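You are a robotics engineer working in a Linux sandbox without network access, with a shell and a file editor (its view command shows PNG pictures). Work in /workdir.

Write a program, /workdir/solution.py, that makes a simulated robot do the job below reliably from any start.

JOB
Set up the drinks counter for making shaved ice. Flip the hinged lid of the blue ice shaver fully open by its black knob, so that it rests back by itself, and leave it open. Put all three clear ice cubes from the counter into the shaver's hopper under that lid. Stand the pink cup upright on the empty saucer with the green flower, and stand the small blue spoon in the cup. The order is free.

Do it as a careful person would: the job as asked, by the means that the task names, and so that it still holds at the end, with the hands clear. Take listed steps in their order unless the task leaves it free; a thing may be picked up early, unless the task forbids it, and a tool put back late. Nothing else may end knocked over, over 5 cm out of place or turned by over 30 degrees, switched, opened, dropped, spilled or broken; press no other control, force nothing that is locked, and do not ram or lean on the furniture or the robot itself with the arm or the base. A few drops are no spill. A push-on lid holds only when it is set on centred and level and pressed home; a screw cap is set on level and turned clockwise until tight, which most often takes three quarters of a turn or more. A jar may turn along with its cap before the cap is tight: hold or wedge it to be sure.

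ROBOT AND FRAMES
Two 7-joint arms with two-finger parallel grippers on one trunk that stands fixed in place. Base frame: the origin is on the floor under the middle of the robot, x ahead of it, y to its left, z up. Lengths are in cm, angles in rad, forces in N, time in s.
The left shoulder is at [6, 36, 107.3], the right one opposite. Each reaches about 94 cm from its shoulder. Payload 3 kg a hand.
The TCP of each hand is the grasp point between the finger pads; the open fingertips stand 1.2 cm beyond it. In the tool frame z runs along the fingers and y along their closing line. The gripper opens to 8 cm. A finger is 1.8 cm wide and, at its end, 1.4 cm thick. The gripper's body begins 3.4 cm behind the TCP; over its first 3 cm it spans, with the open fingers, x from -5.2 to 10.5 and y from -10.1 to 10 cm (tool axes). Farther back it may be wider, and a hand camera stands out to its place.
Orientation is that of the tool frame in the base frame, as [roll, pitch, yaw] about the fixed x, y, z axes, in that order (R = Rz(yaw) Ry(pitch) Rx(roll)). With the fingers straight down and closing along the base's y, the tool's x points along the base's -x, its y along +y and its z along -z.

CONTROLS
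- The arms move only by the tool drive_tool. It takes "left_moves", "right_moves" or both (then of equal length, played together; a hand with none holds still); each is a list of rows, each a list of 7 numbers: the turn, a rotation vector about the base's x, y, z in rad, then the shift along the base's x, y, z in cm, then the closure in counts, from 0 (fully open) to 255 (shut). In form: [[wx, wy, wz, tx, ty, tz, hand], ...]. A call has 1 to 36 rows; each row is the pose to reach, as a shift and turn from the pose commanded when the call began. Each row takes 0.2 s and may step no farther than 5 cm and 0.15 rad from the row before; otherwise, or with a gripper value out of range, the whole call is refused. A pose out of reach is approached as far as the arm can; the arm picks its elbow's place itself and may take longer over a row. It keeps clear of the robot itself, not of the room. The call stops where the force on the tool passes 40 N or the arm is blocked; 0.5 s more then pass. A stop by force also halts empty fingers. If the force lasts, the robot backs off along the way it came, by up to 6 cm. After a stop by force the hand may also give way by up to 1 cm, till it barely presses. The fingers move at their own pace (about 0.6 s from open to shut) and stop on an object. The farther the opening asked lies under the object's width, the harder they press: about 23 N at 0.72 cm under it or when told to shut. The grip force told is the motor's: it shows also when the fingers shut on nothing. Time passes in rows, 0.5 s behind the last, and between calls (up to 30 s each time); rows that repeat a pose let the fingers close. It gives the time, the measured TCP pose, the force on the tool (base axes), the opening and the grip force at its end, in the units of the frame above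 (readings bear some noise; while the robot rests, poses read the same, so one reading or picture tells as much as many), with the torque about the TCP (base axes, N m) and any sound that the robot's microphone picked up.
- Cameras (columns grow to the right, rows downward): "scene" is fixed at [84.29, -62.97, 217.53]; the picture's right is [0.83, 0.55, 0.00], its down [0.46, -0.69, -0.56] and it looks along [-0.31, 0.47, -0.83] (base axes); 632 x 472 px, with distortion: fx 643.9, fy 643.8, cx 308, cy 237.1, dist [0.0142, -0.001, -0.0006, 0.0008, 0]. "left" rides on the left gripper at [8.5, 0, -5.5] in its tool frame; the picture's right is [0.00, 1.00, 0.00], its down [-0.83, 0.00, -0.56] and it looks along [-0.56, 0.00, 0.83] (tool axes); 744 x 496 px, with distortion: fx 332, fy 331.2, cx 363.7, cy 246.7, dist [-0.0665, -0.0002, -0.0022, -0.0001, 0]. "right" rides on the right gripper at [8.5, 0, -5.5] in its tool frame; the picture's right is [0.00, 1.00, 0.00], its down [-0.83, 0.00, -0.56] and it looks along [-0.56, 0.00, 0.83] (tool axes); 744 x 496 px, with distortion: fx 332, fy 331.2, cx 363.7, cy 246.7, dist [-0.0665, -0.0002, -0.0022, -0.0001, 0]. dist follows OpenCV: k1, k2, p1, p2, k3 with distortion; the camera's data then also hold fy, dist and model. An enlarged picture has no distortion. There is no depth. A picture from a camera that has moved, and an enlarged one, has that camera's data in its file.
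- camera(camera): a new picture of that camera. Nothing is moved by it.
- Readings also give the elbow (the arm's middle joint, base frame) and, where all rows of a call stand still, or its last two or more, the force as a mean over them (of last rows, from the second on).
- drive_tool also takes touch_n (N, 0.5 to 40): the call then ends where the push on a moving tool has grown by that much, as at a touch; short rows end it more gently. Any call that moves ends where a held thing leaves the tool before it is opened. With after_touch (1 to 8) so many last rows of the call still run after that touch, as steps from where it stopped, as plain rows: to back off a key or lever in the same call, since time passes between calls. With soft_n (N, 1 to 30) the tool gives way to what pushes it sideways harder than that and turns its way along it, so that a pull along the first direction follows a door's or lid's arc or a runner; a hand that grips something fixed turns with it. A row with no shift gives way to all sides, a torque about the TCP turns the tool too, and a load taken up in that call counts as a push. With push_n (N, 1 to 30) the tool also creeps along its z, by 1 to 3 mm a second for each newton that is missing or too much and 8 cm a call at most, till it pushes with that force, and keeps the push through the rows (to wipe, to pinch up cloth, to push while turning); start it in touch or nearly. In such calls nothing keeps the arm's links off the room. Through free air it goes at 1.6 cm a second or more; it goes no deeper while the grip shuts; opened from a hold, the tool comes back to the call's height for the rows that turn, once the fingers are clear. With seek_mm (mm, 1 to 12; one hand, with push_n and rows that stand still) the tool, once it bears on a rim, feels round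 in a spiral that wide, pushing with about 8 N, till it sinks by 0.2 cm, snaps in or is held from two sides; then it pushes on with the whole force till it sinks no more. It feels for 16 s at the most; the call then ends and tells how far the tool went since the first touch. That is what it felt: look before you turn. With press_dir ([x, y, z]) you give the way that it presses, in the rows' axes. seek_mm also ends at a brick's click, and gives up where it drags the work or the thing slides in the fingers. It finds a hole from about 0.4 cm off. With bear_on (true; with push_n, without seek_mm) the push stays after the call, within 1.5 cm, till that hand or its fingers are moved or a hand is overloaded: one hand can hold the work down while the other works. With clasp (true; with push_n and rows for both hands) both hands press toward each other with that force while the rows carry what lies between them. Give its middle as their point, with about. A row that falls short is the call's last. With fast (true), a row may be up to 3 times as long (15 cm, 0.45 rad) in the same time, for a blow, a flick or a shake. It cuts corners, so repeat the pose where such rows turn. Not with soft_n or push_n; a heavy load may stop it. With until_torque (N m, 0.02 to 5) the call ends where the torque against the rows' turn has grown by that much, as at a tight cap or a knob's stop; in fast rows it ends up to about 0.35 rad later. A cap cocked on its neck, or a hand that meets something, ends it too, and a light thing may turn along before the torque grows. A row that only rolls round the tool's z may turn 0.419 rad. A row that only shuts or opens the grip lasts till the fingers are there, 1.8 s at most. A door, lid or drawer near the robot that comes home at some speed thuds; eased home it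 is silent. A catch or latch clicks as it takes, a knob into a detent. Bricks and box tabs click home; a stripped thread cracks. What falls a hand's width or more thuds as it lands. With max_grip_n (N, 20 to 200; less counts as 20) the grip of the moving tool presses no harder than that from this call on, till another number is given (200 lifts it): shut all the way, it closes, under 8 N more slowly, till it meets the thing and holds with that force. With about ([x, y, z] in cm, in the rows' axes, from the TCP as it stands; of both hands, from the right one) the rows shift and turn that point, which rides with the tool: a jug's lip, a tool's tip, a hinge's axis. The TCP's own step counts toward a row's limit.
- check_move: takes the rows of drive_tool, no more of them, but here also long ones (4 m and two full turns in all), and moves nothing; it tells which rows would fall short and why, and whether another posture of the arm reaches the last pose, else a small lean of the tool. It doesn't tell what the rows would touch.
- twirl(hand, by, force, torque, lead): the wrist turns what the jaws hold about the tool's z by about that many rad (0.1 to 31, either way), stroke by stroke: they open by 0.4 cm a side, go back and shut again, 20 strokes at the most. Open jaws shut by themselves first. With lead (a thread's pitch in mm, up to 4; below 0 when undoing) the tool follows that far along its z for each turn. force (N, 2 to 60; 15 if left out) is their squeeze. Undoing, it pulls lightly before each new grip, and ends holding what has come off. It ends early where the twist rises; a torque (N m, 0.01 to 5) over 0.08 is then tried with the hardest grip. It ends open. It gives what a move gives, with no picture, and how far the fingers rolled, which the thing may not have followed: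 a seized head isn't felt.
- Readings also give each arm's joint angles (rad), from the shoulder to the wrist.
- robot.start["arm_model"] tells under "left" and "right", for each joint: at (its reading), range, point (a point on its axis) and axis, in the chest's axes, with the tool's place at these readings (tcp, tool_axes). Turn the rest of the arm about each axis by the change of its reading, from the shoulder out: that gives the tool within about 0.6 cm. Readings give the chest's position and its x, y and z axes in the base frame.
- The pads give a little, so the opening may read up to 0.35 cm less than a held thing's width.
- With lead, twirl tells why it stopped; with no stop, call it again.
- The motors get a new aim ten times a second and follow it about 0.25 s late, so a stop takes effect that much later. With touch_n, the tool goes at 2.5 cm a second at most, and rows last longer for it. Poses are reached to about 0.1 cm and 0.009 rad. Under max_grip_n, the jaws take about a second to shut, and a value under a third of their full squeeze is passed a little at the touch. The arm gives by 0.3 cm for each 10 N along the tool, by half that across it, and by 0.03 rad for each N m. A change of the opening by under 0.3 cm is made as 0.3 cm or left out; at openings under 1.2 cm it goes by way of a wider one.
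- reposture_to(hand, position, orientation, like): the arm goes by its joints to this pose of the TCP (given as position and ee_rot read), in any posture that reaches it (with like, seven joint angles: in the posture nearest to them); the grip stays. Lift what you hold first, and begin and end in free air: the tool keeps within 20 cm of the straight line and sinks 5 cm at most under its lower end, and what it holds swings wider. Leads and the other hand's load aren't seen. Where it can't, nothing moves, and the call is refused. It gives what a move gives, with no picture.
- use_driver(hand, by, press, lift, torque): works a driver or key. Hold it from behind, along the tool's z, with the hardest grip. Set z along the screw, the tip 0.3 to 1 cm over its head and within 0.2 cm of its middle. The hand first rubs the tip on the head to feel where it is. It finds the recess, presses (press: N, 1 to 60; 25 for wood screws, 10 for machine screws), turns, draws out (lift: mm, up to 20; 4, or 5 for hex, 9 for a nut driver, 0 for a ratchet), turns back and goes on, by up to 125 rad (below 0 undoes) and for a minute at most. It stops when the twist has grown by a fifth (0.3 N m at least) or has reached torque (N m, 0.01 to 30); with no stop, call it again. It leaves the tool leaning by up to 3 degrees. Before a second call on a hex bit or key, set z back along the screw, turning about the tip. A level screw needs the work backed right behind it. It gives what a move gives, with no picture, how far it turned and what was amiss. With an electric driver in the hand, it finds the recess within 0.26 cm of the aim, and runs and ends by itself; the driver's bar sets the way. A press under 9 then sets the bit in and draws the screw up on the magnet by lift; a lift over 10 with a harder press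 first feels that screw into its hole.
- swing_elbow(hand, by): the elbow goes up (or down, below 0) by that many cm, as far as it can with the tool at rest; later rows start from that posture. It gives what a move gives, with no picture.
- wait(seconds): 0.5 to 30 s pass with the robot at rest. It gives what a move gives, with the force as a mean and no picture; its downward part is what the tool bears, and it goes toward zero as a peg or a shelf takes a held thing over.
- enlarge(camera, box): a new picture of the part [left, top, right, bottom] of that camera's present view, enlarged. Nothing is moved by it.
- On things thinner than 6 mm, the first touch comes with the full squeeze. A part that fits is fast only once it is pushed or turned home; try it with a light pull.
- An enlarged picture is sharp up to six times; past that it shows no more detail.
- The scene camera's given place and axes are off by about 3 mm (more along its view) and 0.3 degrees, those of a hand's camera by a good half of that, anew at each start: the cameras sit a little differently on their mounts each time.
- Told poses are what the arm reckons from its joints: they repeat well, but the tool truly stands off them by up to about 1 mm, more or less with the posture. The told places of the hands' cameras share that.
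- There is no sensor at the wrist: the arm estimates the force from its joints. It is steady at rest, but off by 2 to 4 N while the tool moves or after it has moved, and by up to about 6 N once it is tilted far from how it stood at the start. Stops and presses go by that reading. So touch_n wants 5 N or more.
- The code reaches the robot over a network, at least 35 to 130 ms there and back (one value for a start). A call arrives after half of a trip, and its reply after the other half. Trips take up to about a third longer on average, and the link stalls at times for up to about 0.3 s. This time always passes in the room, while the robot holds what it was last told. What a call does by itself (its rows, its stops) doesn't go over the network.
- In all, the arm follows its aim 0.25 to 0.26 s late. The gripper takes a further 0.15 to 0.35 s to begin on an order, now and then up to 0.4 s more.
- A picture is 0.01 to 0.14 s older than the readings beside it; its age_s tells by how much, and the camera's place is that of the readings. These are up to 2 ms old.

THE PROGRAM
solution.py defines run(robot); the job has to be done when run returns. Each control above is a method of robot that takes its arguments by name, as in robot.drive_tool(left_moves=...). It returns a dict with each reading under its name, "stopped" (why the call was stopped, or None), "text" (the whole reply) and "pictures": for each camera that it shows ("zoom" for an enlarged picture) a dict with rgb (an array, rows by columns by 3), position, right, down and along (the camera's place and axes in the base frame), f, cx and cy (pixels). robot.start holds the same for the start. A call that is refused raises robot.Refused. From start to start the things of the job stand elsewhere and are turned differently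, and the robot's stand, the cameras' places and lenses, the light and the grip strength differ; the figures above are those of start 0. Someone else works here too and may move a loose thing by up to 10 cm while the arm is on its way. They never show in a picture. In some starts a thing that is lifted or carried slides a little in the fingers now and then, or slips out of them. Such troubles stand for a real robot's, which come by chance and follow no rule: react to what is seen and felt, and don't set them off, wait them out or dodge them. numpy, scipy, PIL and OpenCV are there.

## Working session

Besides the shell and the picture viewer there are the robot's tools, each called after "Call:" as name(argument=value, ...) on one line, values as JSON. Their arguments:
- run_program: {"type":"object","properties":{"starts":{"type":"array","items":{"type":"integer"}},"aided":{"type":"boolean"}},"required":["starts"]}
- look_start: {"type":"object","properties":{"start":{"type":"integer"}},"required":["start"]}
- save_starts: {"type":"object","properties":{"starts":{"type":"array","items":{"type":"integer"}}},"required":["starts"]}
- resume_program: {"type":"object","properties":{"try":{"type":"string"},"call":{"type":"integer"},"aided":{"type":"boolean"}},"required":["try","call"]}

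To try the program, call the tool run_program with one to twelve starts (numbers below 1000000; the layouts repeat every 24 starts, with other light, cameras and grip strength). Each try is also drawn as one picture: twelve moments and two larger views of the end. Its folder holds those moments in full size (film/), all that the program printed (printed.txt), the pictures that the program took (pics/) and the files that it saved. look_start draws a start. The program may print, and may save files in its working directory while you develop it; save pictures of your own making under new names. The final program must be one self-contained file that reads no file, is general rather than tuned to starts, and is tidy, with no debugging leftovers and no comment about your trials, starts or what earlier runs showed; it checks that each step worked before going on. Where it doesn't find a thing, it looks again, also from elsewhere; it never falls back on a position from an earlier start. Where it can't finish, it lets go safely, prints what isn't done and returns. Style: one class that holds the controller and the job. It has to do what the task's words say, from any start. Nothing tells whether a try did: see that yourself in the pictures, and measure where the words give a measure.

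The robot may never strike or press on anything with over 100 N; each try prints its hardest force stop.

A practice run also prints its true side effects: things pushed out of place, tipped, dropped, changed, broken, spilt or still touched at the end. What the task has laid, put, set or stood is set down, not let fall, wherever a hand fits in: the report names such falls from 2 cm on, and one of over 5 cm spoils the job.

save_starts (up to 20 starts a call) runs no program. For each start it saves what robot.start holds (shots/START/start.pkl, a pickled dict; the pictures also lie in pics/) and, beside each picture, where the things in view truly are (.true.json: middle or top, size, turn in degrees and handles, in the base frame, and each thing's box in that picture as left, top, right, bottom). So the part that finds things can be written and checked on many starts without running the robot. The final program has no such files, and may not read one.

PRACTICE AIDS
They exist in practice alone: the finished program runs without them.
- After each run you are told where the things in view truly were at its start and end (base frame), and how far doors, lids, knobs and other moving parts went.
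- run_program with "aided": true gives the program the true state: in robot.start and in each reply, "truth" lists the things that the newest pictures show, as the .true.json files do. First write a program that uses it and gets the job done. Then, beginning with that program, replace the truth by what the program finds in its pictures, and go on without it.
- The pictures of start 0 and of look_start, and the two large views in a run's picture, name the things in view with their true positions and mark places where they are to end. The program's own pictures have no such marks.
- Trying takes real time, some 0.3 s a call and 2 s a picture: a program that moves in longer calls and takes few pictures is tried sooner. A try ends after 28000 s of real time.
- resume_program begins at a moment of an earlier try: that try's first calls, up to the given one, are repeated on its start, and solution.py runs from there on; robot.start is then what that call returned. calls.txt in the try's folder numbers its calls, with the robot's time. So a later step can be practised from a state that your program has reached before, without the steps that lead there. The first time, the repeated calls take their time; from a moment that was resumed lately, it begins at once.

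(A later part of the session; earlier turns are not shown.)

```bash
cd /workdir && cat src/p4_job.py
```

```text
    # ---------------------------------------------------------------- taking and setting down

    def take(self, name, plan_grasp, look_again, widths, shape, feel_counter=False):
        """Goes to a thing, looks where it is now, grips it and lifts it. Gives the hand that holds it.

        plan_grasp gives a plan with the thing's frame, the opening and the waypoint of the grasp;
        look_again finds the thing in the hand's picture and gives how far it was from that frame.
        """
        plan = plan_grasp()
        for _ in range(5):
            hand, _, _ = self.begin(plan, plan and plan["opening"])
            moved = look_again(hand, plan["frame"])
            seen_from, plan = self.aim[hand][0], plan_grasp()
            if plan and plan["hand"] == hand and moved < 2 and np.linalg.norm(plan["positions"][0] - seen_from) < 6:
                break
        else:
            raise RuntimeError("the %s does not stay where it was seen" % name)
        hand, positions, axes = self.begin(plan, plan["opening"])
        grasp = plan["grasp"]
        if feel_counter:
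            self.move(hand, positions[1:grasp], axes[1:grasp], 1.5, touch_n=8)
            self.glide(hand, positions[grasp] - 0.5 * UP, axes[grasp], 0.5, touch_n=5)
            touched = self.pose(hand)[0][2] - positions[grasp][2]
            if touched > 0.3:
                raise RuntimeError("the fingers landed on something above the counter")
            self.move(hand, positions[grasp] + (touched + 0.06) * UP, axes[grasp])
        else:
            self.move(hand, positions[1:grasp + 1], axes[1:grasp + 1], 1.5, touch_n=8)
        if not widths[0] < self.grip(hand, 0.0) < widths[1]:
            self.grip(hand, plan["opening"])
            self.glide(hand, positions[grasp::-1], axes[grasp::-1], 1.5)
            raise RuntimeError("the fingers did not close on the %s" % name)
        self.hold(hand, name, plan["frame"], shape, widths)
        self.carry(hand, positions[grasp + 1:plan["lifted"] + 1], axes[grasp + 1:plan["lifted"] + 1], 1.5)
        return hand

    def hold(self, hand, name, frame, shape, widths):
        """Notes that the hand holds a thing which now stands in this frame."""
        in_tool = compose(inverse(self.pose(hand)), frame)
        self.load[hand] = {"name": name, "grasp": inverse(in_tool), "shape": shape, "widths": widths,
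                           "balls": np.c_[placed(shape[:, :3], *in_tool), shape[:, 3]]}
        if name == "cube":
            self.cubes = [cube for cube in self.cubes if cube is not frame]
        else:
            setattr(self, name, None)

    def held_frame(self, hand):
        return compose(self.pose(hand), inverse(self.load[hand]["grasp"]))

    def check_hold(self, hand):
        load = self.load[hand]
        if not load["widths"][0] < self.width(hand) < load["widths"][1]:
            self.load[hand] = None
            raise RuntimeError("the %s slipped out of the fingers" % load["name"])

    def carry(self, hand, positions, axes, pace, **options):
        try:
            self.move(hand, positions, axes, pace, **options)
        finally:
            self.check_hold(hand)

    def let_go(self, hand, opening):
        """Opens the fingers and gives the frame in which the thing was left."""
        frame = self.held_frame(hand)
        self.grip(hand, opening)
        self.load[hand] = None
        return frame

    def carry_keys(self, frame, grasp, spot, swing, bend, height):
        """Key poses of the tool that lift a thing, carry it round a bend and stand it level on a spot."""
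        final = turn(UP, swing) @ levelled(frame[1])
        start, end = (np.where(UP > 0, COUNTER + height[:, None], p) for p in (frame[0], spot))
        middle = (start + end) / 2 - bend[:, None] * AHEAD
        middle[:, 0] = np.maximum(middle[:, 0], self.front + 5)
        halfway = turn(UP, swing / 2) @ levelled(frame[1])
        keys = [frame, (start, frame[1]), (middle, halfway), (end, final), (spot, final)]
        return [compose(key, grasp) for key in keys]

    def bring_over(self, hand, spots, spot_cost, without=()):
        """Carries the held thing until it hangs level over one of the spots. Gives the pose that sets it down."""
        load, frame = self.load[hand], self.held_frame(hand)
        lowest = -np.min(load["shape"][:, 2] - load["shape"][:, 3])
        heights = np.array([4.0, 9.0, 15.0]) + lowest
        which, swing, bend, height = combinations(range(len(spots)), np.arange(-120, 121, 20), [0, 8, 16], heights)
        which = which.astype(int)
        keys = self.carry_keys(frame, load["grasp"], spots[which], swing, bend, height)
        cost = spot_cost[which] + 0.004 * np.abs(swing) + 0.04 * bend + 0.2 * height
        plan = self.choose([hand], stroke(keys, [2, 10, 10, 3]), cost, self.tool_balls(hand, 3.0),
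                           self.solids(without), floor=COUNTER - 0.5, from_here=True)
        if plan is None:
            raise RuntimeError("no clear way was found for the " + load["name"])
        corners = [2, 12, 22] if np.linalg.norm(plan["positions"][22] - plan["positions"][2]) < 3 else slice(2, 23)
        self.carry(hand, plan["positions"][corners], plan["axes"][corners], 3.6)
        return plan["positions"][-1], plan["axes"][-1]

    def set_down(self, hand, position, axes, opening):
        """Lowers the held thing until it is felt to stand, lets go and draws back. Gives its frame."""
        self.carry(hand, position + 1.5 * UP, axes, 1.5, touch_n=8)
        self.glide(hand, position - 0.6 * UP, axes, 0.6, touch_n=5)
        self.check_hold(hand)
        frame = self.let_go(hand, opening)
        self.glide(hand, self.aim[hand][0] - 5.5 * unit(axes[:, 2] - 0.5 * UP), axes, 1.5)
        return frame

    def put_aside(self, hand, near):
        """Stands the held thing on a free part of the counter, as near to the given place as may be."""
        load = self.load[hand]
        x, y = combinations(self.front + np.arange(9, 36, 3), np.arange(self.end + 9, 40, 3))
        spots = np.c_[x, y, np.full(len(x), COUNTER - np.min(load["shape"][:, 2] - load["shape"][:, 3]))]
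        size = np.linalg.norm(load["shape"][:, :2], axis=1).max()
        room = gaps(spots[:, None], size, self.solids(), cap=9.0)
        cost = np.where(room > 2, 0.1 * np.linalg.norm(spots[:, :2] - near[:2], axis=1) - 0.3 * room, np.inf)
        best = np.argsort(cost)[:6]
        position, axes = self.bring_over(hand, spots[best], cost[best])
        frame = self.set_down(hand, position, axes, self.width(hand) + 2)
        if load["name"] == "cube":
            self.cubes.append(frame)
        else:
            setattr(self, load["name"], frame)

    # ---------------------------------------------------------------- the lid

    def open_lid(self):
        self.inspect_shaver()
        if self.lid < LID_STAYS - 8:
            self.swing_lid()
            self.inspect_shaver()
        if LID_STAYS - 8 <= self.lid < LID_OPEN - 3:
            self.press_lid_back()
            self.inspect_shaver()
        if self.lid < LID_OPEN - 3:
            raise RuntimeError("the lid stands at only %.0f degrees" % self.lid)

    def plan_swing(self):
        """A stroke that pinches the knob and swings the lid back as far as the arm can follow.

        The round knob pivots between the fingers, so the hand need not turn as far as the lid.
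        """
        count, draw = 12000, self.random.uniform
        last = np.minimum(draw(LID_STAYS, LID_OPEN + 12, count), LID_OPEN)
        bearing, flip = draw(-30, 100, count), 180.0 * self.random.integers(2, size=count)
        first_lean, last_lean = draw(0, 55, count), draw(55, 115, count)
        share = np.linspace(0, 1, 15)
        angles = self.lid + (last[:, None] - self.lid) * share
        lean = first_lean[:, None] + (last_lean - first_lean)[:, None] * share
        in_lid = turn(UP, bearing)[:, None] @ turn(LEFT, -lean) @ turn(UP, flip)[:, None] @ FINGERS_DOWN
        positions, axes = compose(self.lid_frame(angles), (KNOB + 0.15 * UP - 0.3 * in_lid[..., 2], in_lid))
        way_in = stroke([(positions[:, 0] - 5 * axes[:, 0, :, 2], axes[:, 0]), (positions[:, 0], axes[:, 0])], [3])
        away = (positions[:, -1] - draw(3, 9, (count, 1)) * axes[:, -1, :, 2]
                + draw(0, 3, (count, 1)) * self.lid_frame(last)[1][..., 2])
        nod = turn(axes[:, -1, :, 1], draw(-25, 25, count))
        way_out = stroke([(positions[:, -1], axes[:, -1]), (away, nod @ axes[:, -1])], [4])
        path = tuple(np.concatenate([a[:, :-1], b, c[:, 1:]], 1) for a, b, c in zip(way_in, (positions, axes), way_out))
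        lid = np.pad(angles, ((0, 0), (3, 4)), "edge")
        cost = 0.12 * (LID_OPEN - last) + 1.0 * (last < LID_OPEN) + 0.004 * np.abs(bearing) + 0.3 * (flip > 0)
        balls = hand_balls(KNOB_WIDTH + 1.5)
        ends = gaps(placed(placed(balls[:, :3], *compose(inverse(self.lid_frame(last)), (away, path[1][:, -1]))),
                           *self.shaver), balls[:, 3], [self.lid_plate(0.0)])
        keep = ends > 1.2
        balls[:, 3] += 0.25
        plan = self.choose(HANDS, (path[0][keep], path[1][keep]), cost[keep], balls, self.solids(without=["lid"]),
                           margin=0.2, lid=lid[keep])
        return plan and dict(plan, last=last[keep][plan["index"]])

    def swing_lid(self):
        plan = self.plan_swing()
        hand, positions, axes = self.begin(plan, KNOB_WIDTH + 1.8)
        self.move(hand, positions[1:4], axes[1:4], 1.7, touch_n=8)
        if self.grip(hand, KNOB_WIDTH - 0.4) < KNOB_WIDTH - 0.25:
            raise RuntimeError("the fingers did not close on the knob")
        self.move(hand, positions[4:16], axes[4:16], 1.5)
        self.glide(hand, positions[16:18], axes[16:18], 1.0, touch_n=8)
        self.lid = plan["last"]
        self.grip(hand, KNOB_WIDTH + 1.5)
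        self.move(hand, positions[18:], axes[18:], 1.5)

    def plan_press(self):
        """A stroke that lays the shut fingertips against the lid and eases it back onto its stop."""
        radius, across, pitch, bearing, roll = combinations([7.5, 9.0], [-2, 0, 2], [35, 50, 65, 80], [-35, -15, 0, 15, 35],
                                                            [-90, -45, 0, 45, 90, 180])
        axes = self.shaver[1] @ turn(UP, bearing) @ turn(LEFT, -pitch) @ turn(UP, roll) @ FINGERS_DOWN
        angles = np.linspace(self.lid - 22, LID_OPEN + 1, 8)
        origins, frames = self.lid_frame(angles)
        normals = frames[:, :, 2]
        balls = hand_balls(0.0)
        foremost = np.einsum("nij,pj,mi->nmp", axes, balls[balls[:, 2] > 1, :3], normals).max(-1)
        touch = np.c_[HINGE[0] - radius, across, np.full(len(radius), 26.05)]
        positions = origins + apply(frames, touch[:, None]) - (foremost[..., None] + 0.001) * normals
        path = positions, np.repeat(axes[:, None], len(angles), 1)
        cost = 0.01 * np.abs(pitch - 65) + 0.1 * np.abs(across) + 0.003 * np.abs(roll)
        return self.choose(HANDS, path, cost, balls, self.solids(without=["lid"]),
                           lid=np.tile(np.maximum(angles, self.lid), (len(cost), 1)))

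    def press_lid_back(self):
        hand, positions, axes = self.begin(self.plan_press(), 0.0)
        self.glide(hand, positions[1:], axes[1:], 0.8, touch_n=6)
        self.lid = LID_OPEN
        self.move(hand, positions[0], axes[0], 2.0)

    # ---------------------------------------------------------------- the ice

    def load_ice(self):
        """Puts one more cube into the hopper."""
        if self.lid < LID_OPEN - 10:
            raise RuntimeError("the lid is not open")
        if not self.cubes:
            self.search_cubes()
            if self.loaded == CUBES:
                return
        shape = as_balls(cube_corners())
        level = np.array([0.0, 0.0, 0.55]), turn(LEFT, -15.0) @ FINGERS_DOWN
        trial = {hand: self.plan_release(hand, level, 4.0) for hand in HANDS}
        good = [hand for hand in HANDS if trial[hand] and trial[hand]["fall"] < 2]
        good = good or [hand for hand in HANDS if trial[hand]]
        hand = self.take("cube", lambda: self.plan_cube_grasp(good) or self.plan_cube_grasp(HANDS),
                         self.look_again_at_cube, (2.2, 3.2), shape)
        if hand not in good:
            self.put_aside(hand, self.shaver[0] - 22 * AHEAD + 8 * LEFT)
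            return
        plan = self.plan_release(hand, self.load[hand]["grasp"], 4.5)
        try:
            _, positions, axes = self.begin(plan)
        finally:
            self.check_hold(hand)
        self.glide(hand, positions[-1], axes[-1], 1.5, touch_n=6)
        self.check_hold(hand)
        height = placed(cube_corners(), *self.held_frame(hand))[:, 2].min() - COUNTER - HOPPER_FLOOR
        if height > 3.4:
            self.carry(hand, positions[0], axes[0], 1.5)
            raise RuntimeError("the cube did not get down into the hopper")
        frame = self.let_go(hand, self.width(hand) + 0.6)
        self.loaded += 1
        self.in_hopper.append((np.r_[frame[0][:2], COUNTER + HOPPER_FLOOR + CUBE_HALF[2]], levelled(frame[1])))
        self.move(hand, positions[0], axes[0], 1.5)
        self.inspect_hopper()

    def plan_cube_grasp(self, hands):
        """The best grasp on any cube that lies about: across two faces, leaning as need be."""
        face, twist, pitch, roll, steep = combinations([0, 90, 180, 270], [0, -14, 14], np.arange(-60, 61, 10),
                                                       [0, -12, 12], [0, 1])
        in_cube = turn(UP, face + twist) @ turn(AHEAD, roll) @ turn(LEFT, pitch) @ FINGERS_DOWN
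        cost = (pitch / 40) ** 2 + np.abs(twist) / 10 + np.abs(roll) / 7 + 0.2 * steep
        for opening in (5.0, 4.1):
            plans = []
            for cube in self.cubes:
                at, axes = compose(cube, (-0.55 * in_cube[..., 2], in_cube))
                above = at + 7.5 * unit(steep[:, None] * 1.5 * UP - axes[..., 2])
                others = [box(-CUBE_HALF, CUBE_HALF, *c) for c in self.cubes if c is not cube]
                plan = self.choose(hands, stroke([(above, axes), (at, axes)], [4]), cost, hand_balls(opening),
                                   self.solids(without=["cubes"]) + others, floor=COUNTER + 0.15)
                if plan:
                    there_and_back = {key: np.r_[plan[key], plan[key][-2::-1]] for key in ("positions", "axes")}
                    plans.append(dict(plan, frame=cube, opening=opening, grasp=4, lifted=8, **there_and_back))
                    if plan["cost"] < 2.5 and cube is self.cubes[0]:
                        break
            if plans:
                best = min(plans, key=lambda plan: plan["cost"])
                self.cubes.sort(key=lambda cube: cube is not best["frame"])
                return best
        return None

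    def plan_release(self, hand, grasp, most_fall):
        """A stroke that lowers a held cube as deep into the hopper as the hand will go."""
        count, draw = 1500, self.random.uniform
        bearing, flip = draw(-55, 55, count), 180.0 * (draw(0, 1, count) < 0.3)
        lean = turn(AHEAD, draw(-5, 5, count)) @ turn(LEFT, -draw(-8, 38, count))
        axes = self.shaver[1] @ turn(UP, bearing) @ lean @ turn(UP, flip) @ FINGERS_DOWN
        cube_at, cube_axes = inverse(grasp)
        corners = placed(cube_corners(), cube_at, cube_axes)
        balls = np.r_[hand_balls(2 * CUBE_HALF[0] + 0.6), as_balls(corners, -0.1)]
        spot = draw(-3.1, 3.1, (count, 1)) * heading(bearing) + draw(-0.8, 0.8, (count, 1)) * heading(bearing + 90)
        lowest = self.shaver[0] + spot @ self.shaver[1].T - apply(axes, cube_at)
        lowest[:, 2] = COUNTER + HOPPER_FLOOR - placed(corners, np.zeros(3), axes)[..., 2].min(1)
        falls = np.arange(most_fall, 0.4, -0.25)
        points = placed(balls[:, :3], lowest[:, None] + falls[:, None] * UP, axes[:, None])
        clear = np.logical_and.accumulate(gaps(points, balls[:, 3], self.solids(), cap=1.0) > 0.37, axis=1)
        fall = falls[np.maximum(clear.sum(1) - 1, 0)]
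        low = lowest + fall[:, None] * UP
        middle = low + apply(axes, cube_at)
        crowd = sum(np.clip(3.6 - np.linalg.norm(middle[:, :2] - other[:2], axis=1), 0, 1.5) for other, _ in self.in_hopper)
        tipped = 1 - np.abs((axes @ cube_axes)[:, 2]).max(1)
        cost = 0.3 * fall + 3 * np.maximum(fall - 1.6, 0) + 1.5 * crowd + 3 * tipped - 0.15 * spot[:, 0]
        keep = np.flatnonzero(clear[:, 0])
        if not len(keep):
            return None
        path = stroke([(lowest[keep] + 8.5 * UP, axes[keep]), (low[keep], axes[keep])], [6])
        plan = self.choose([hand], path, cost[keep], balls, self.solids())
        return plan and dict(plan, fall=fall[keep[plan["index"]]])

    # ---------------------------------------------------------------- the cup

    def cup_is_set(self):
        return (self.cup is not None and self.saucer is not None and self.cup[1][2, 2] > 0.98
                and np.linalg.norm(self.cup[0][:2] - self.saucer[:2]) < 1.5)

    def plan_cup_grasp(self):
        """A pinch of the cup's wall from which the cup can be carried to the saucer."""
        slope = np.degrees(np.arctan2(CUP_RIM - CUP_FOOT, CUP_HEIGHT))
        bearing, flip, pitch, swing, bend, height = combinations(np.arange(0, 360, 20), [0, 180], [0, -25, 25],
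                                                                 np.arange(-120, 121, 30), [0, 8, 16], [4, 9])
        wall = turn(UP, bearing) @ turn(AHEAD, -slope)
        grasp = (apply(wall, -1.6 * UP) + apply(turn(UP, bearing), np.array([0, CUP_RIM - 0.15, CUP_HEIGHT])),
                 wall @ turn(LEFT, pitch) @ turn(UP, flip) @ FINGERS_DOWN)
        keys = self.carry_keys(self.cup, grasp, self.saucer + SAUCER_WELL * UP, swing, bend, height)
        at, axes = keys[0]
        path = stroke([(at + 7 * compose(self.cup, (at, wall))[1][..., 2], axes)] + keys, [3, 2, 10, 10, 3])
        cost = np.abs(pitch) / 25 + 0.004 * np.abs(swing) + 0.04 * bend + 0.2 * height
        rim = np.r_[circle(CUP_RIM, CUP_HEIGHT, 12), circle(CUP_FOOT, 0, 8)]
        solids = self.solids(without=["cup", "saucer"])
        carried = placed(rim, *compose(path, inverse((grasp[0][:, None], grasp[1][:, None]))))[:, 5:]
        cost = np.where(gaps(carried, 0.0, solids, cap=1.0).min(1) > 0.5, cost, cost + 50)
        plan = self.choose(HANDS, path, cost, hand_balls(3.0), solids)
        return plan and dict(plan, frame=self.cup, opening=3.0, grasp=3, lifted=5)

    def set_cup(self):
        self.find_tableware(self.overview())
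        if self.cup_is_set():
            return
        shape = as_balls(np.r_[circle(CUP_RIM, CUP_HEIGHT, 16), circle(4.1, 3.3, 12), circle(CUP_FOOT, 0, 12)])
        hand = self.take("cup", self.plan_cup_grasp, self.look_again_at_cup, (0.1, 1.2), shape)
        for _ in range(4):
            aimed_at = self.saucer
            position, axes = self.bring_over(hand, (aimed_at + SAUCER_WELL * UP)[None], np.zeros(1), without=["saucer"])
            self.look_at_cup_and_saucer(hand)
            if np.linalg.norm(self.saucer - aimed_at) < 2 and self.held_frame(hand)[1][2, 2] > 0.95:
                break
        else:
            raise RuntimeError("the saucer does not stay where it was seen")
        upright = self.saucer + SAUCER_WELL * UP, levelled(self.held_frame(hand)[1])
        position, axes = compose(upright, self.load[hand]["grasp"])
        self.carry(hand, np.r_[position[:2], self.aim[hand][0][2]], axes, 1.0)
        self.cup = self.set_down(hand, position, axes, 3.0)
        self.inspect_cup()
        if not self.cup_is_set():
            raise RuntimeError("the cup does not stand in the middle of the saucer")

    # ---------------------------------------------------------------- the spoon

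    def spoon_is_in_cup(self):
        return (self.spoon is not None and self.cup is not None and self.spoon[1][2, 0] < -0.5
                and np.linalg.norm(self.spoon[0][:2] - self.cup[0][:2]) < CUP_RIM)

    def spoon_in_cup(self, bearing, slope, out, lift):
        """The spoon's frame with its tip so far out from the middle of the cup's floor and so high over it."""
        axes = turn(UP, bearing) @ turn(LEFT, slope)
        return self.cup[0] + (CUP_FLOOR + lift) * UP + out * heading(bearing) - SPOON_HALF * axes[..., 0], axes

    def plan_stand(self, hand, grasp):
        """A stroke that lowers the held spoon, bowl first, to just above where it will lean in the cup."""
        bearing = np.arange(0, 360, 10.0)
        keys = [compose(self.spoon_in_cup(bearing, 45.0, out, lift), grasp) for out, lift in ((1, 9), (1.7, 2), (2.2, 0.3))]
        at, axes = keys[-1]
        path = stroke(keys + [(at + 6 * unit(UP - axes[..., 2]), axes)], [3, 2, 3])
        return self.choose([hand], path, np.zeros(len(bearing)), hand_balls(2.6), self.solids(without=["spoon"]))

    def plan_spoon_grasp(self):
        """A pinch of the spoon's handle with which it can then be stood in the cup."""
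        along, lean, flip = combinations([-3.5, -4.5], [0, 12, 25, 38, -15, -30], [0, 180])
        in_spoon = turn(LEFT, -lean) @ turn(UP, flip) @ FINGERS_DOWN
        tips = placed(np.array([[-0.9, 0, 1.2], [0.9, 0, 1.2]]), np.zeros(3), in_spoon)
        lowest = tips[np.arange(len(tips)), tips[..., 2].argmin(1)]
        grasp = along[:, None] * AHEAD - 0.2 * UP - lowest * [np.all(lean == 0), 0, 1], in_spoon
        at, axes = compose(self.spoon, grasp)
        path = stroke([(at + 8 * unit(UP - axes[..., 2]), axes), (at + 1.2 * UP, axes), (at, axes), (at + 6 * UP, axes)], [3, 1, 3])
        plans = []
        for hand, i in itertools.product(HANDS, range(len(lean))):
            if plans and along[i] != along[0]:
                continue
            cost = np.array([abs(lean[i] - 8) / 25])
            plan = self.choose([hand], (path[0][i:i + 1], path[1][i:i + 1]), cost, hand_balls(2.8),
                               self.solids(without=["spoon"]), floor=COUNTER - 0.3)
            if plan:
                plans.append(plan | {"own": (grasp[0][i], grasp[1][i])})
        plans.sort(key=lambda plan: plan["cost"])
        for plan in plans:
            if self.plan_stand(plan["hand"], plan["own"]):
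                return dict(plan, frame=self.spoon, opening=2.8, grasp=4, lifted=7)
        return dict(plans[0], frame=self.spoon, opening=2.8, grasp=4, lifted=7) if plans else None

    def stand_spoon(self):
        self.find_tableware(self.overview())
        if not self.cup_is_set():
            raise RuntimeError("the cup is not on the saucer")
        if self.spoon_is_in_cup():
            return
        shape = np.array([[x, 0, 0.3, 0.5] for x in np.arange(-6.5, 6.6, 1.0)] + [[5, y, 0, 0.2] for y in (-1.2, 1.2)])
        hand = self.take("spoon", self.plan_spoon_grasp, self.look_again_at_spoon, (0.3, 1.4), shape, feel_counter=True)
        for _ in range(4):
            plan = self.plan_stand(hand, self.load[hand]["grasp"])
            if plan is None:
                self.put_aside(hand, self.cup[0] - 22 * LEFT)
                return
            try:
                _, positions, axes = self.begin(plan)
            finally:
                self.check_hold(hand)
            if self.look_at_spoon_and_cup(hand) < 0.4:
                break
        self.glide(hand, positions[1:6], axes[1:6], 1.2, touch_n=6)
        self.check_hold(hand)
        tip = placed(SPOON_HALF * AHEAD[None], *self.held_frame(hand))[0]
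        if tip[2] > self.cup[0][2] + 2.5:
            self.carry(hand, positions[0], axes[0], 1.5)
            raise RuntimeError("the spoon did not get down into the cup")
        self.spoon = self.let_go(hand, 2.6)
        self.move(hand, positions[6:], axes[6:], 1.5)
        self.inspect_cup()
        if not self.spoon_is_in_cup():
            raise RuntimeError("the spoon does not stand in the cup")

    # ---------------------------------------------------------------- the job

    def parts(self):
        """The parts of the job: what each is called, whether it holds now, and the step that works on it."""
        return [("the lid is fully open", self.lid >= LID_OPEN - 3, self.open_lid),
                ("all ice cubes are in the hopper", self.loaded >= CUBES, self.load_ice),
                ("the cup stands on the saucer", self.cup_is_set(), self.set_cup),
                ("the spoon stands in the cup", self.spoon_is_in_cup(), self.stand_spoon)]

    def attempt(self, step):
        """Runs a step; after a setback, frees the hands. Tells whether the step went through."""
        try:
            step()
            return True
        except (RuntimeError, self.robot.Refused) as setback:
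            print("Setback: %s." % setback)
        for hand in HANDS:
            try:
                self.free(hand)
            except (RuntimeError, self.robot.Refused) as setback:
                print("Setback while freeing the %s hand: %s." % (hand, setback))
        return False

    def free(self, hand):
        """Sets down what the hand holds and takes it out into the open."""
        if self.load[hand] is None and self.reading[hand + "_grip_force"] > 3:
            self.grip(hand, min(OPEN, self.width(hand) + 1.5))
        self.back_off(hand)
        if self.load[hand] is not None:
            self.put_aside(hand, self.held_frame(hand)[0])

    def clear_hands(self):
        for hand in HANDS:
            self.free(hand)
            self.park(hand)

    def run(self):
        if any(self.attempt(self.survey) for _ in range(3)):
            setbacks = [0] * len(self.parts())
            for _ in range(40):
                open_parts = [(setbacks[i] // 2, i, step) for i, (_, done, step) in enumerate(self.parts())
                              if not done and setbacks[i] < 8]
                if open_parts:
                    _, i, step = min(open_parts)
                    setbacks[i] += not self.attempt(step)
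                    continue
                self.attempt(self.final_look)
                if all(done or failed >= 8 for (_, done, _), failed in zip(self.parts(), setbacks)):
                    break
        self.attempt(self.clear_hands)
        for name, done, _ in self.parts():
            print(("Done: %s." if done else "NOT DONE: %s.") % name)


def run(robot):
    ShavedIceSetup(robot).run()
```

```bash
cd /workdir && cat src/aided.py fake.py util.py
```

```text
import pickle, time
class Aided(ShavedIceSetup):
    """dev only: truth instead of vision; takes the pictures the final program would take"""
    n=0
    def shoot(self,camera,around=None,radius=None,tag=''):
        r=self.robot; 
        class Tap:
            start=r.start
            def camera(s,**k): s.rep=r.camera(**k); return s.rep
            def enlarge(s,**k): s.rep=r.enlarge(**k); return s.rep
        t=Tap(); self.robot=t
        try: v=super().shoot(camera,around,radius)
        finally: self.robot=r
        if v is not None:
            self.truth=t.rep['truth']; self.n+=1
            if not getattr(r,'fake',False):
                pickle.dump(dict(view={k:(x if k!='rgb' else cv2.imencode('.png',x)[1]) for k,x in v.items()},truth=self.truth,tag=tag,camera=camera,joints={h:self.joints(h) for h in HANDS},poses={h:self.pose(h) for h in HANDS},widths={h:self.width(h) for h in HANDS},load=dict(self.load),t=self.reading['t']),open('shot%03d_%s_%s.pkl'%(self.n,tag,camera),'wb'))
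        return v
    def things(self,name,src=None): return [t for t in (src or self.truth) if t['name']==name and 'centre' in t]
    def absorb(self,src=None):
        held=[l['name'] for l in self.load.values() if l]
        for t in self.things('ice shaver lid',src):
            self.shaver=(np.array(t['pivot'])-HINGE,np.eye(3)); self.lid=t['now']
            self.grater=(self.shaver[0]+[4,38,0],np.eye(3))
        for t in self.things('sundae cup',src):
            if 'cup' not in held: self.cup=(np.array(t['centre'])-3.3*UP,turn(LEFT,float(t['tilt'])))
        for t in self.things('talavera saucer',src):
            if t['centre'][1]<self.shaver[0][1]+50: self.saucer=np.r_[t['centre'][:2],COUNTER]
        for t in self.things('enamel spoon',src):
            if 'spoon' not in held: self.spoon=(np.array(t['centre']),turn(UP,t['yaw'])@turn(LEFT,float(t['tilt'])))
    def absorb_cubes(self,src=None,near=None):
        for t in self.things('ice cube',src):
            c=np.array(t['centre'])
            if c[2]>95: continue
            self.cubes=[k for k in self.cubes if np.linalg.norm(k[0]-c)>2.5]+[(c,turn(UP,t['yaw']))]
    def survey(self):
        self.absorb(self.robot.start['truth']); self.absorb_cubes(self.robot.start['truth'])
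        x=self.shaver[0][0]; self.end=self.shaver[0][1]-22
        self.front=x-28.5 if abs(x/5-round(x/5))<0.01 and x<67 else {74.7:31.5,69.7:31.5,74.3:31.5,68.6:26.5,70.0:36.5,63.5:21.5,68.2:26.5,69.4:26.5,78.8:36.5,78.0:36.5,68.9:26.5}[round(x,1)]
        for hand,eye in (('right',[50,-20,141.]),('left',[56,15,141.])):
            p,a=viewpoint(np.array(eye),np.array(eye)-50*UP,AHEAD)
            plan=self.choose([hand],(p[None,None],a[None,None]),np.zeros(1),hand_balls(OPEN),self.solids())
            self.travel(hand,plan['joints'][0])
        for c in HANDS:
            self.shoot(c,tag='top'); self.absorb(); self.absorb_cubes()
        self.shoot('left',np.array([66,12,90.]),20,tag='topzoom')
        self.first=True
    def overview(self): return [self.shoot(c,tag='over') for c in ('scene',)+tuple(h for h in HANDS if np.abs(self.joints(h)-self.parked[h]).max()<0.1)]
    def find_tableware(self,views): self.absorb()
    def inspect_shaver(self):
        h=self.view_from(self.shaver[0]+26*UP,30,[35,15,55,-35,-15],[40,30,55]); self.shoot(h,tag='shaver'); self.absorb()
        self.shoot(self.other(h),self.shaver[0]+26*UP,16,tag='shaverfar'); self.absorb(); print('  lid',self.lid)
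    def inspect_hopper(self):
        h=self.view_from(self.shaver[0]+22*UP,20,[0,-25,25],[70,60,80,50]); self.shoot(h,self.shaver[0]+22*UP,8,tag='hopper'); self.absorb()
        self.in_hopper=[(np.array(t['centre']),turn(UP,t['yaw'])) for t in self.things('ice cube') if t['centre'][2]>108]
        print('  hopper',[np.round(c-self.shaver[0],1) for c,_ in self.in_hopper])
    def search_cubes(self):
        for h in HANDS: self.park(h)
        for c in ('scene',)+HANDS: self.shoot(c,tag='search'); self.absorb_cubes()
        if not self.cubes: raise RuntimeError('no cube')
    def look_again_at_cube(self,hand,frame):
        self.shoot(hand,tag='cubeclose'); self.cubes=[c for c in self.cubes if c is not frame]; self.absorb(); self.absorb_cubes()
        self.cubes.sort(key=lambda c:np.linalg.norm(c[0]-frame[0]))
        if not self.cubes: raise RuntimeError('cube gone')
        return np.linalg.norm(self.cubes[0][0]-frame[0])
    def look_again_at_cup(self,hand,frame):
        self.shoot(hand,tag='cupclose'); self.absorb(); return np.linalg.norm(self.cup[0]-frame[0])
    def look_again_at_spoon(self,hand,frame):
        self.shoot(hand,tag='spoonclose'); self.absorb(); return np.linalg.norm(self.spoon[0]-frame[0])
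    def look_at_cup_and_saucer(self,hand):
        self.shoot(hand,tag='cupheld'); self.absorb(); self.shoot(self.other(hand),self.saucer+5*UP,14,tag='cupheldfar'); self.absorb()
        print('  cup held',np.round(self.held_frame(hand)[0]+3.3*UP,1),[(t['centre'],t['tilt']) for t in self.things('sundae cup')])
    def look_at_spoon_and_cup(self,hand):
        was=self.cup[0]; f=self.held_frame(hand)
        self.shoot(hand,tag='spoonheld'); self.absorb(); self.shoot('scene',f[0]-4*UP,14,tag='spoonheldfar'); self.shoot(self.other(hand),f[0]-4*UP,14,tag='spoonheldfar'); self.absorb()
        print('  spoon held',np.round(f[0],1),[(t['centre'],t['tilt']) for t in self.things('enamel spoon')])
        return np.linalg.norm(self.cup[0]-was)
    def inspect_cup(self):
        h=self.view_from(self.cup[0]+5*UP,24,[0,-40,40,-80,80],[70,60,50]); self.shoot(h,tag='cupdone'); self.absorb()
    def final_look(self):
        self.clear_hands(); self.overview(); self.absorb()
    def choose(self,*a,**k):
        t=time.process_time(); p=super().choose(*a,**k)
        import inspect
        if time.process_time()-t>0.25 or p is None: print('   choose',inspect.stack()[1][3],a[0],len(a[2]),'%.1fs'%(time.process_time()-t),p and (p['hand'],round(float(p['cost']),2),np.round(p['joints'][0],1).tolist()))
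        return p
    def route(self,hand,goal):
        t=time.process_time(); r=super().route(hand,goal)
        if len(r)>1: print('   route',hand,len(r),'%.1fs'%(time.process_time()-t))
        return r
    def plan_swing(self):
        p=super().plan_swing(); print('  swing to',p and round(p['last'])); return p
    def plan_release(self,*a):
        p=super().plan_release(*a); print('  release',a[0],p and p['fall']); return p
    def attempt(self,step):
        print('STEP',step.__name__,self.reading['t']); return super().attempt(step)
    def settle(self,hand,reply,position,axes):
        ok=super().settle(hand,reply,position,axes)
        extra=[l for l in reply['text'].split('\n') if l.startswith('heard')]
        if not ok or extra: print('   settle',reply['t'],hand,str(reply['stopped'])[:90],np.round(position,1),reply[hand+'_position'],reply[hand+'_contact_force'],reply[hand+'_grip_width'],extra)
        return ok
def run(robot):
    Aided(robot).run()
import os; os.environ['OMP_NUM_THREADS']='1'; os.environ['OPENBLAS_NUM_THREADS']='1'
import sys,json,pickle,copy,time,numpy as np
import solution as S
from scipy.spatial.transform import Rotation as Rot
class Fake:
    fake=True
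    class Refused(Exception): pass
    def __init__(s,n):
        s.start=pickle.load(open(f'shots/{n}/start.pkl','rb')); T={}
        for c in('scene','left','right'):
            for t in json.load(open(f'shots/{n}/pics/000_{c}.true.json'))['things']:
                if 'centre' in t: T[(t['name'],tuple(t['centre']))]=t
        s.truth=list(T.values()); s.start['truth']=s.truth; s.r=dict(s.start); s.held={}; s.calls=0
        s.q={h:np.array(s.start[h+'_joint angles']) for h in S.HANDS}
    def bind(s,j): s.j=j; s.cmd={h:j.links(h,s.q[h])[2] for h in S.HANDS}
    def reply(s):
        s.calls+=1; r=dict(s.r); r['truth']=s.truth; r['text']=''; r['stopped']=None
        for h in S.HANDS:
            p,R=s.j.links(h,s.q[h])[2]; r[h+'_position']=p.round(2).tolist(); r[h+'_ee_rot']=Rot.from_matrix(R).as_euler('xyz').tolist(); r[h+'_joint angles']=s.q[h].tolist()
            if h in s.held:
                t,loc=s.held[h]
                if t['name']=='ice shaver lid':
                    d=p+0.3*R[:,2]-t['pivot']; t['now']=float(np.degrees(np.arctan2(d[2],-d[0]))%360-14.9)
                else: t['centre']=(p+R@loc).round(1).tolist()
            l=[t for t in s.truth if t['name']=='ice shaver lid'][0]; d=p+1.2*R[:,2]-l['pivot']
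            if l['now']>60 and r[h+'_grip_width']<0.1 and np.linalg.norm(d)<12 and np.degrees(np.arctan2(d[2],-d[0]))>100: l['now']=110
        return r
    def drive_tool(s,**k):
        h='left' if 'left_moves' in k else 'right'; rows=np.array(k[h+'_moves']); p0,R0=s.cmd[h]
        d=np.diff(np.r_[np.zeros((1,7)),rows],axis=0)
        assert len(rows)<=36 and np.linalg.norm(d[:,3:6],axis=1).max()<=5
        Rs=Rot.from_rotvec(np.r_[np.zeros((1,3)),rows[:,:3]]); assert (Rs[1:]*Rs[:-1].inv()).magnitude().max()<=0.15
        for r in rows:
            p,R=p0+r[3:6],Rot.from_rotvec(r[:3]).as_matrix()@R0; q,ok=s.j.solve(h,s.q[h],p,R,8); s.q[h]=q
            if 'touch_n' in k and s.j.load[h] is None and S.placed(np.array([[-.9,0,1.2],[.9,0,1.2]]),p,R)[:,2].min()<89.95: p=p+[0,0,90-S.placed(np.array([[-.9,0,1.2],[.9,0,1.2]]),p,R)[:,2].min()]; s.q[h]=s.j.solve(h,q,p,R,8)[0]; break
        s.cmd[h]=s.j.links(h,s.q[h])[2]; s.r['t']=round(s.r['t']+0.6+0.2*len(rows),1)
        w=8*(1-rows[-1,6]/255); s.r[h+'_grip_force']=0
        if h in s.held and w>s.r[h+'_grip_width']:
            t,_=s.held.pop(h)
            if t['name']=='ice cube': t['centre'][2]=111.7 if t['centre'][2]>105 else 91.3
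            if t['name']=='enamel spoon': t['tilt']=42 if t['centre'][2]>93 else 0
            if t['name']=='sundae cup': t['centre'][2]=94.3
        if h not in s.held and w<s.r[h+'_grip_width']-0.1 and w<2:
            for t in s.truth:
                c=np.array(t['handles'][0] if 'handles' in t else t['centre']); rad={'ice cube':1.5,'sundae cup':5.5,'enamel spoon':5.5,'ice shaver lid':1}.get(t['name'],0)
                if np.linalg.norm(c-p)<rad and (t['name']!='sundae cup' or p[2]>93.5) and (t['name']!='enamel spoon' or p[2]<92): s.held[h]=(t,R.T@(np.array(t['centre'])-p)); s.r[h+'_grip_width']={'ice cube':2.76,'sundae cup':.3,'enamel spoon':.8,'ice shaver lid':2.16}[t['name']]; break
        if h not in s.held: s.r[h+'_grip_width']=w
        return s.reply()
    def reposture_to(s,hand,position,orientation,like):
        s.r['t']=round(s.r['t']+0.8+np.abs(s.q[hand]-like).max()/0.75,1); s.q[hand]=np.array(like); s.cmd[hand]=s.j.links(hand,s.q[hand])[2]; return s.reply()
    def camera(s,camera): s.calls+=1; return dict(truth=s.truth,pictures=s.start['pictures'])
    def enlarge(s,camera,box): s.calls+=1; return dict(truth=s.truth,pictures={'zoom':s.start['pictures'][camera]})
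for n in sys.argv[1:]:
    print('=====',n); f=Fake(int(n)); j=S.Aided(f); f.bind(j); t=time.process_time(); j.run(); print('=====',n,'robot time',f.r['t'],'calls',f.calls,'cpu',round(time.process_time()-t))
import json,cv2,numpy as np,pickle
def load(path):
    d=json.load(open(path.replace('.png','.json')))
    d={k:(np.array(v,float) if isinstance(v,list) else v) for k,v in d.items()}
    d['rgb']=cv2.imread(path)[:,:,::-1].copy(); return d
def proj(p,X):
    X=np.asarray(X,float)-p['position']; z=X@p['along']; x=X@p['right']/z; y=X@p['down']/z
    if 'dist' in p:
        k1,k2,p1,p2,k3=p['dist']; r=x*x+y*y; s=1+k1*r+k2*r*r+k3*r**3
        x,y=x*s+2*p1*x*y+p2*(r+2*x*x),y*s+p1*(r+2*y*y)+2*p2*x*y
    return np.stack([p['f']*x+p['cx'],p.get('fy',p['f'])*y+p['cy']],-1)
def ray(p,uv):
    uv=np.asarray(uv,float).reshape(-1,1,2)
    K=np.array([[p['f'],0,p['cx']],[0,p.get('fy',p['f']),p['cy']],[0,0,1]])
    n=cv2.undistortPoints(uv,K,p.get('dist',np.zeros(5))).reshape(-1,2)
    return n[:,:1]*p['right']+n[:,1:]*p['down']+p['along']
def onplane(p,uv,axis,val):
    d=ray(p,uv); return p['position']+d*((val-p['position'][axis])/d[:,axis])[:,None]
def tri(obs):
    A=np.zeros((3,3));b=np.zeros(3)
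    for p,uv in obs:
        d=ray(p,uv)[0]; d/=np.linalg.norm(d); M=np.eye(3)-np.outer(d,d); A+=M; b+=M@p['position']
    return np.linalg.solve(A,b)
def rect(p,o,a,b,ra,rb,s):
    A,B=np.meshgrid(np.arange(ra[0],ra[1],1/s),np.arange(rb[0],rb[1],1/s))
    uv=proj(p,np.array(o)+A[...,None]*np.array(a)+B[...,None]*np.array(b)).astype(np.float32)
    im=cv2.remap(p['rgb'],uv[...,0],uv[...,1],cv2.INTER_CUBIC)[:,:,::-1].copy()
    return im
def grid(im,ra,rb,s,step=1,lab=2):
    ov=im.copy()
    for v in np.arange(np.ceil(ra[0]/step)*step,ra[1],step):
        x=int(round((v-ra[0])*s)); cv2.line(ov,(x,0),(x,im.shape[0]),(0,255,0) if v%(5*step) else (0,0,255),1)
    for v in np.arange(np.ceil(rb[0]/step)*step,rb[1],step):
        y=int(round((v-rb[0])*s)); cv2.line(ov,(0,y),(im.shape[1],y),(0,255,0) if v%(5*step) else (0,0,255),1)
    im=cv2.addWeighted(im,0.75,ov,0.25,0)
    for v in np.arange(np.ceil(ra[0]/lab)*lab,ra[1],lab): cv2.putText(im,'%g'%v,(int((v-ra[0])*s)-6,im.shape[0]-4),0,0.38,(0,255,255),1)
    for v in np.arange(np.ceil(rb[0]/lab)*lab,rb[1],lab): cv2.putText(im,'%g'%v,(0,int((v-rb[0])*s)+4),0,0.38,(0,255,255),1)
    return im
```

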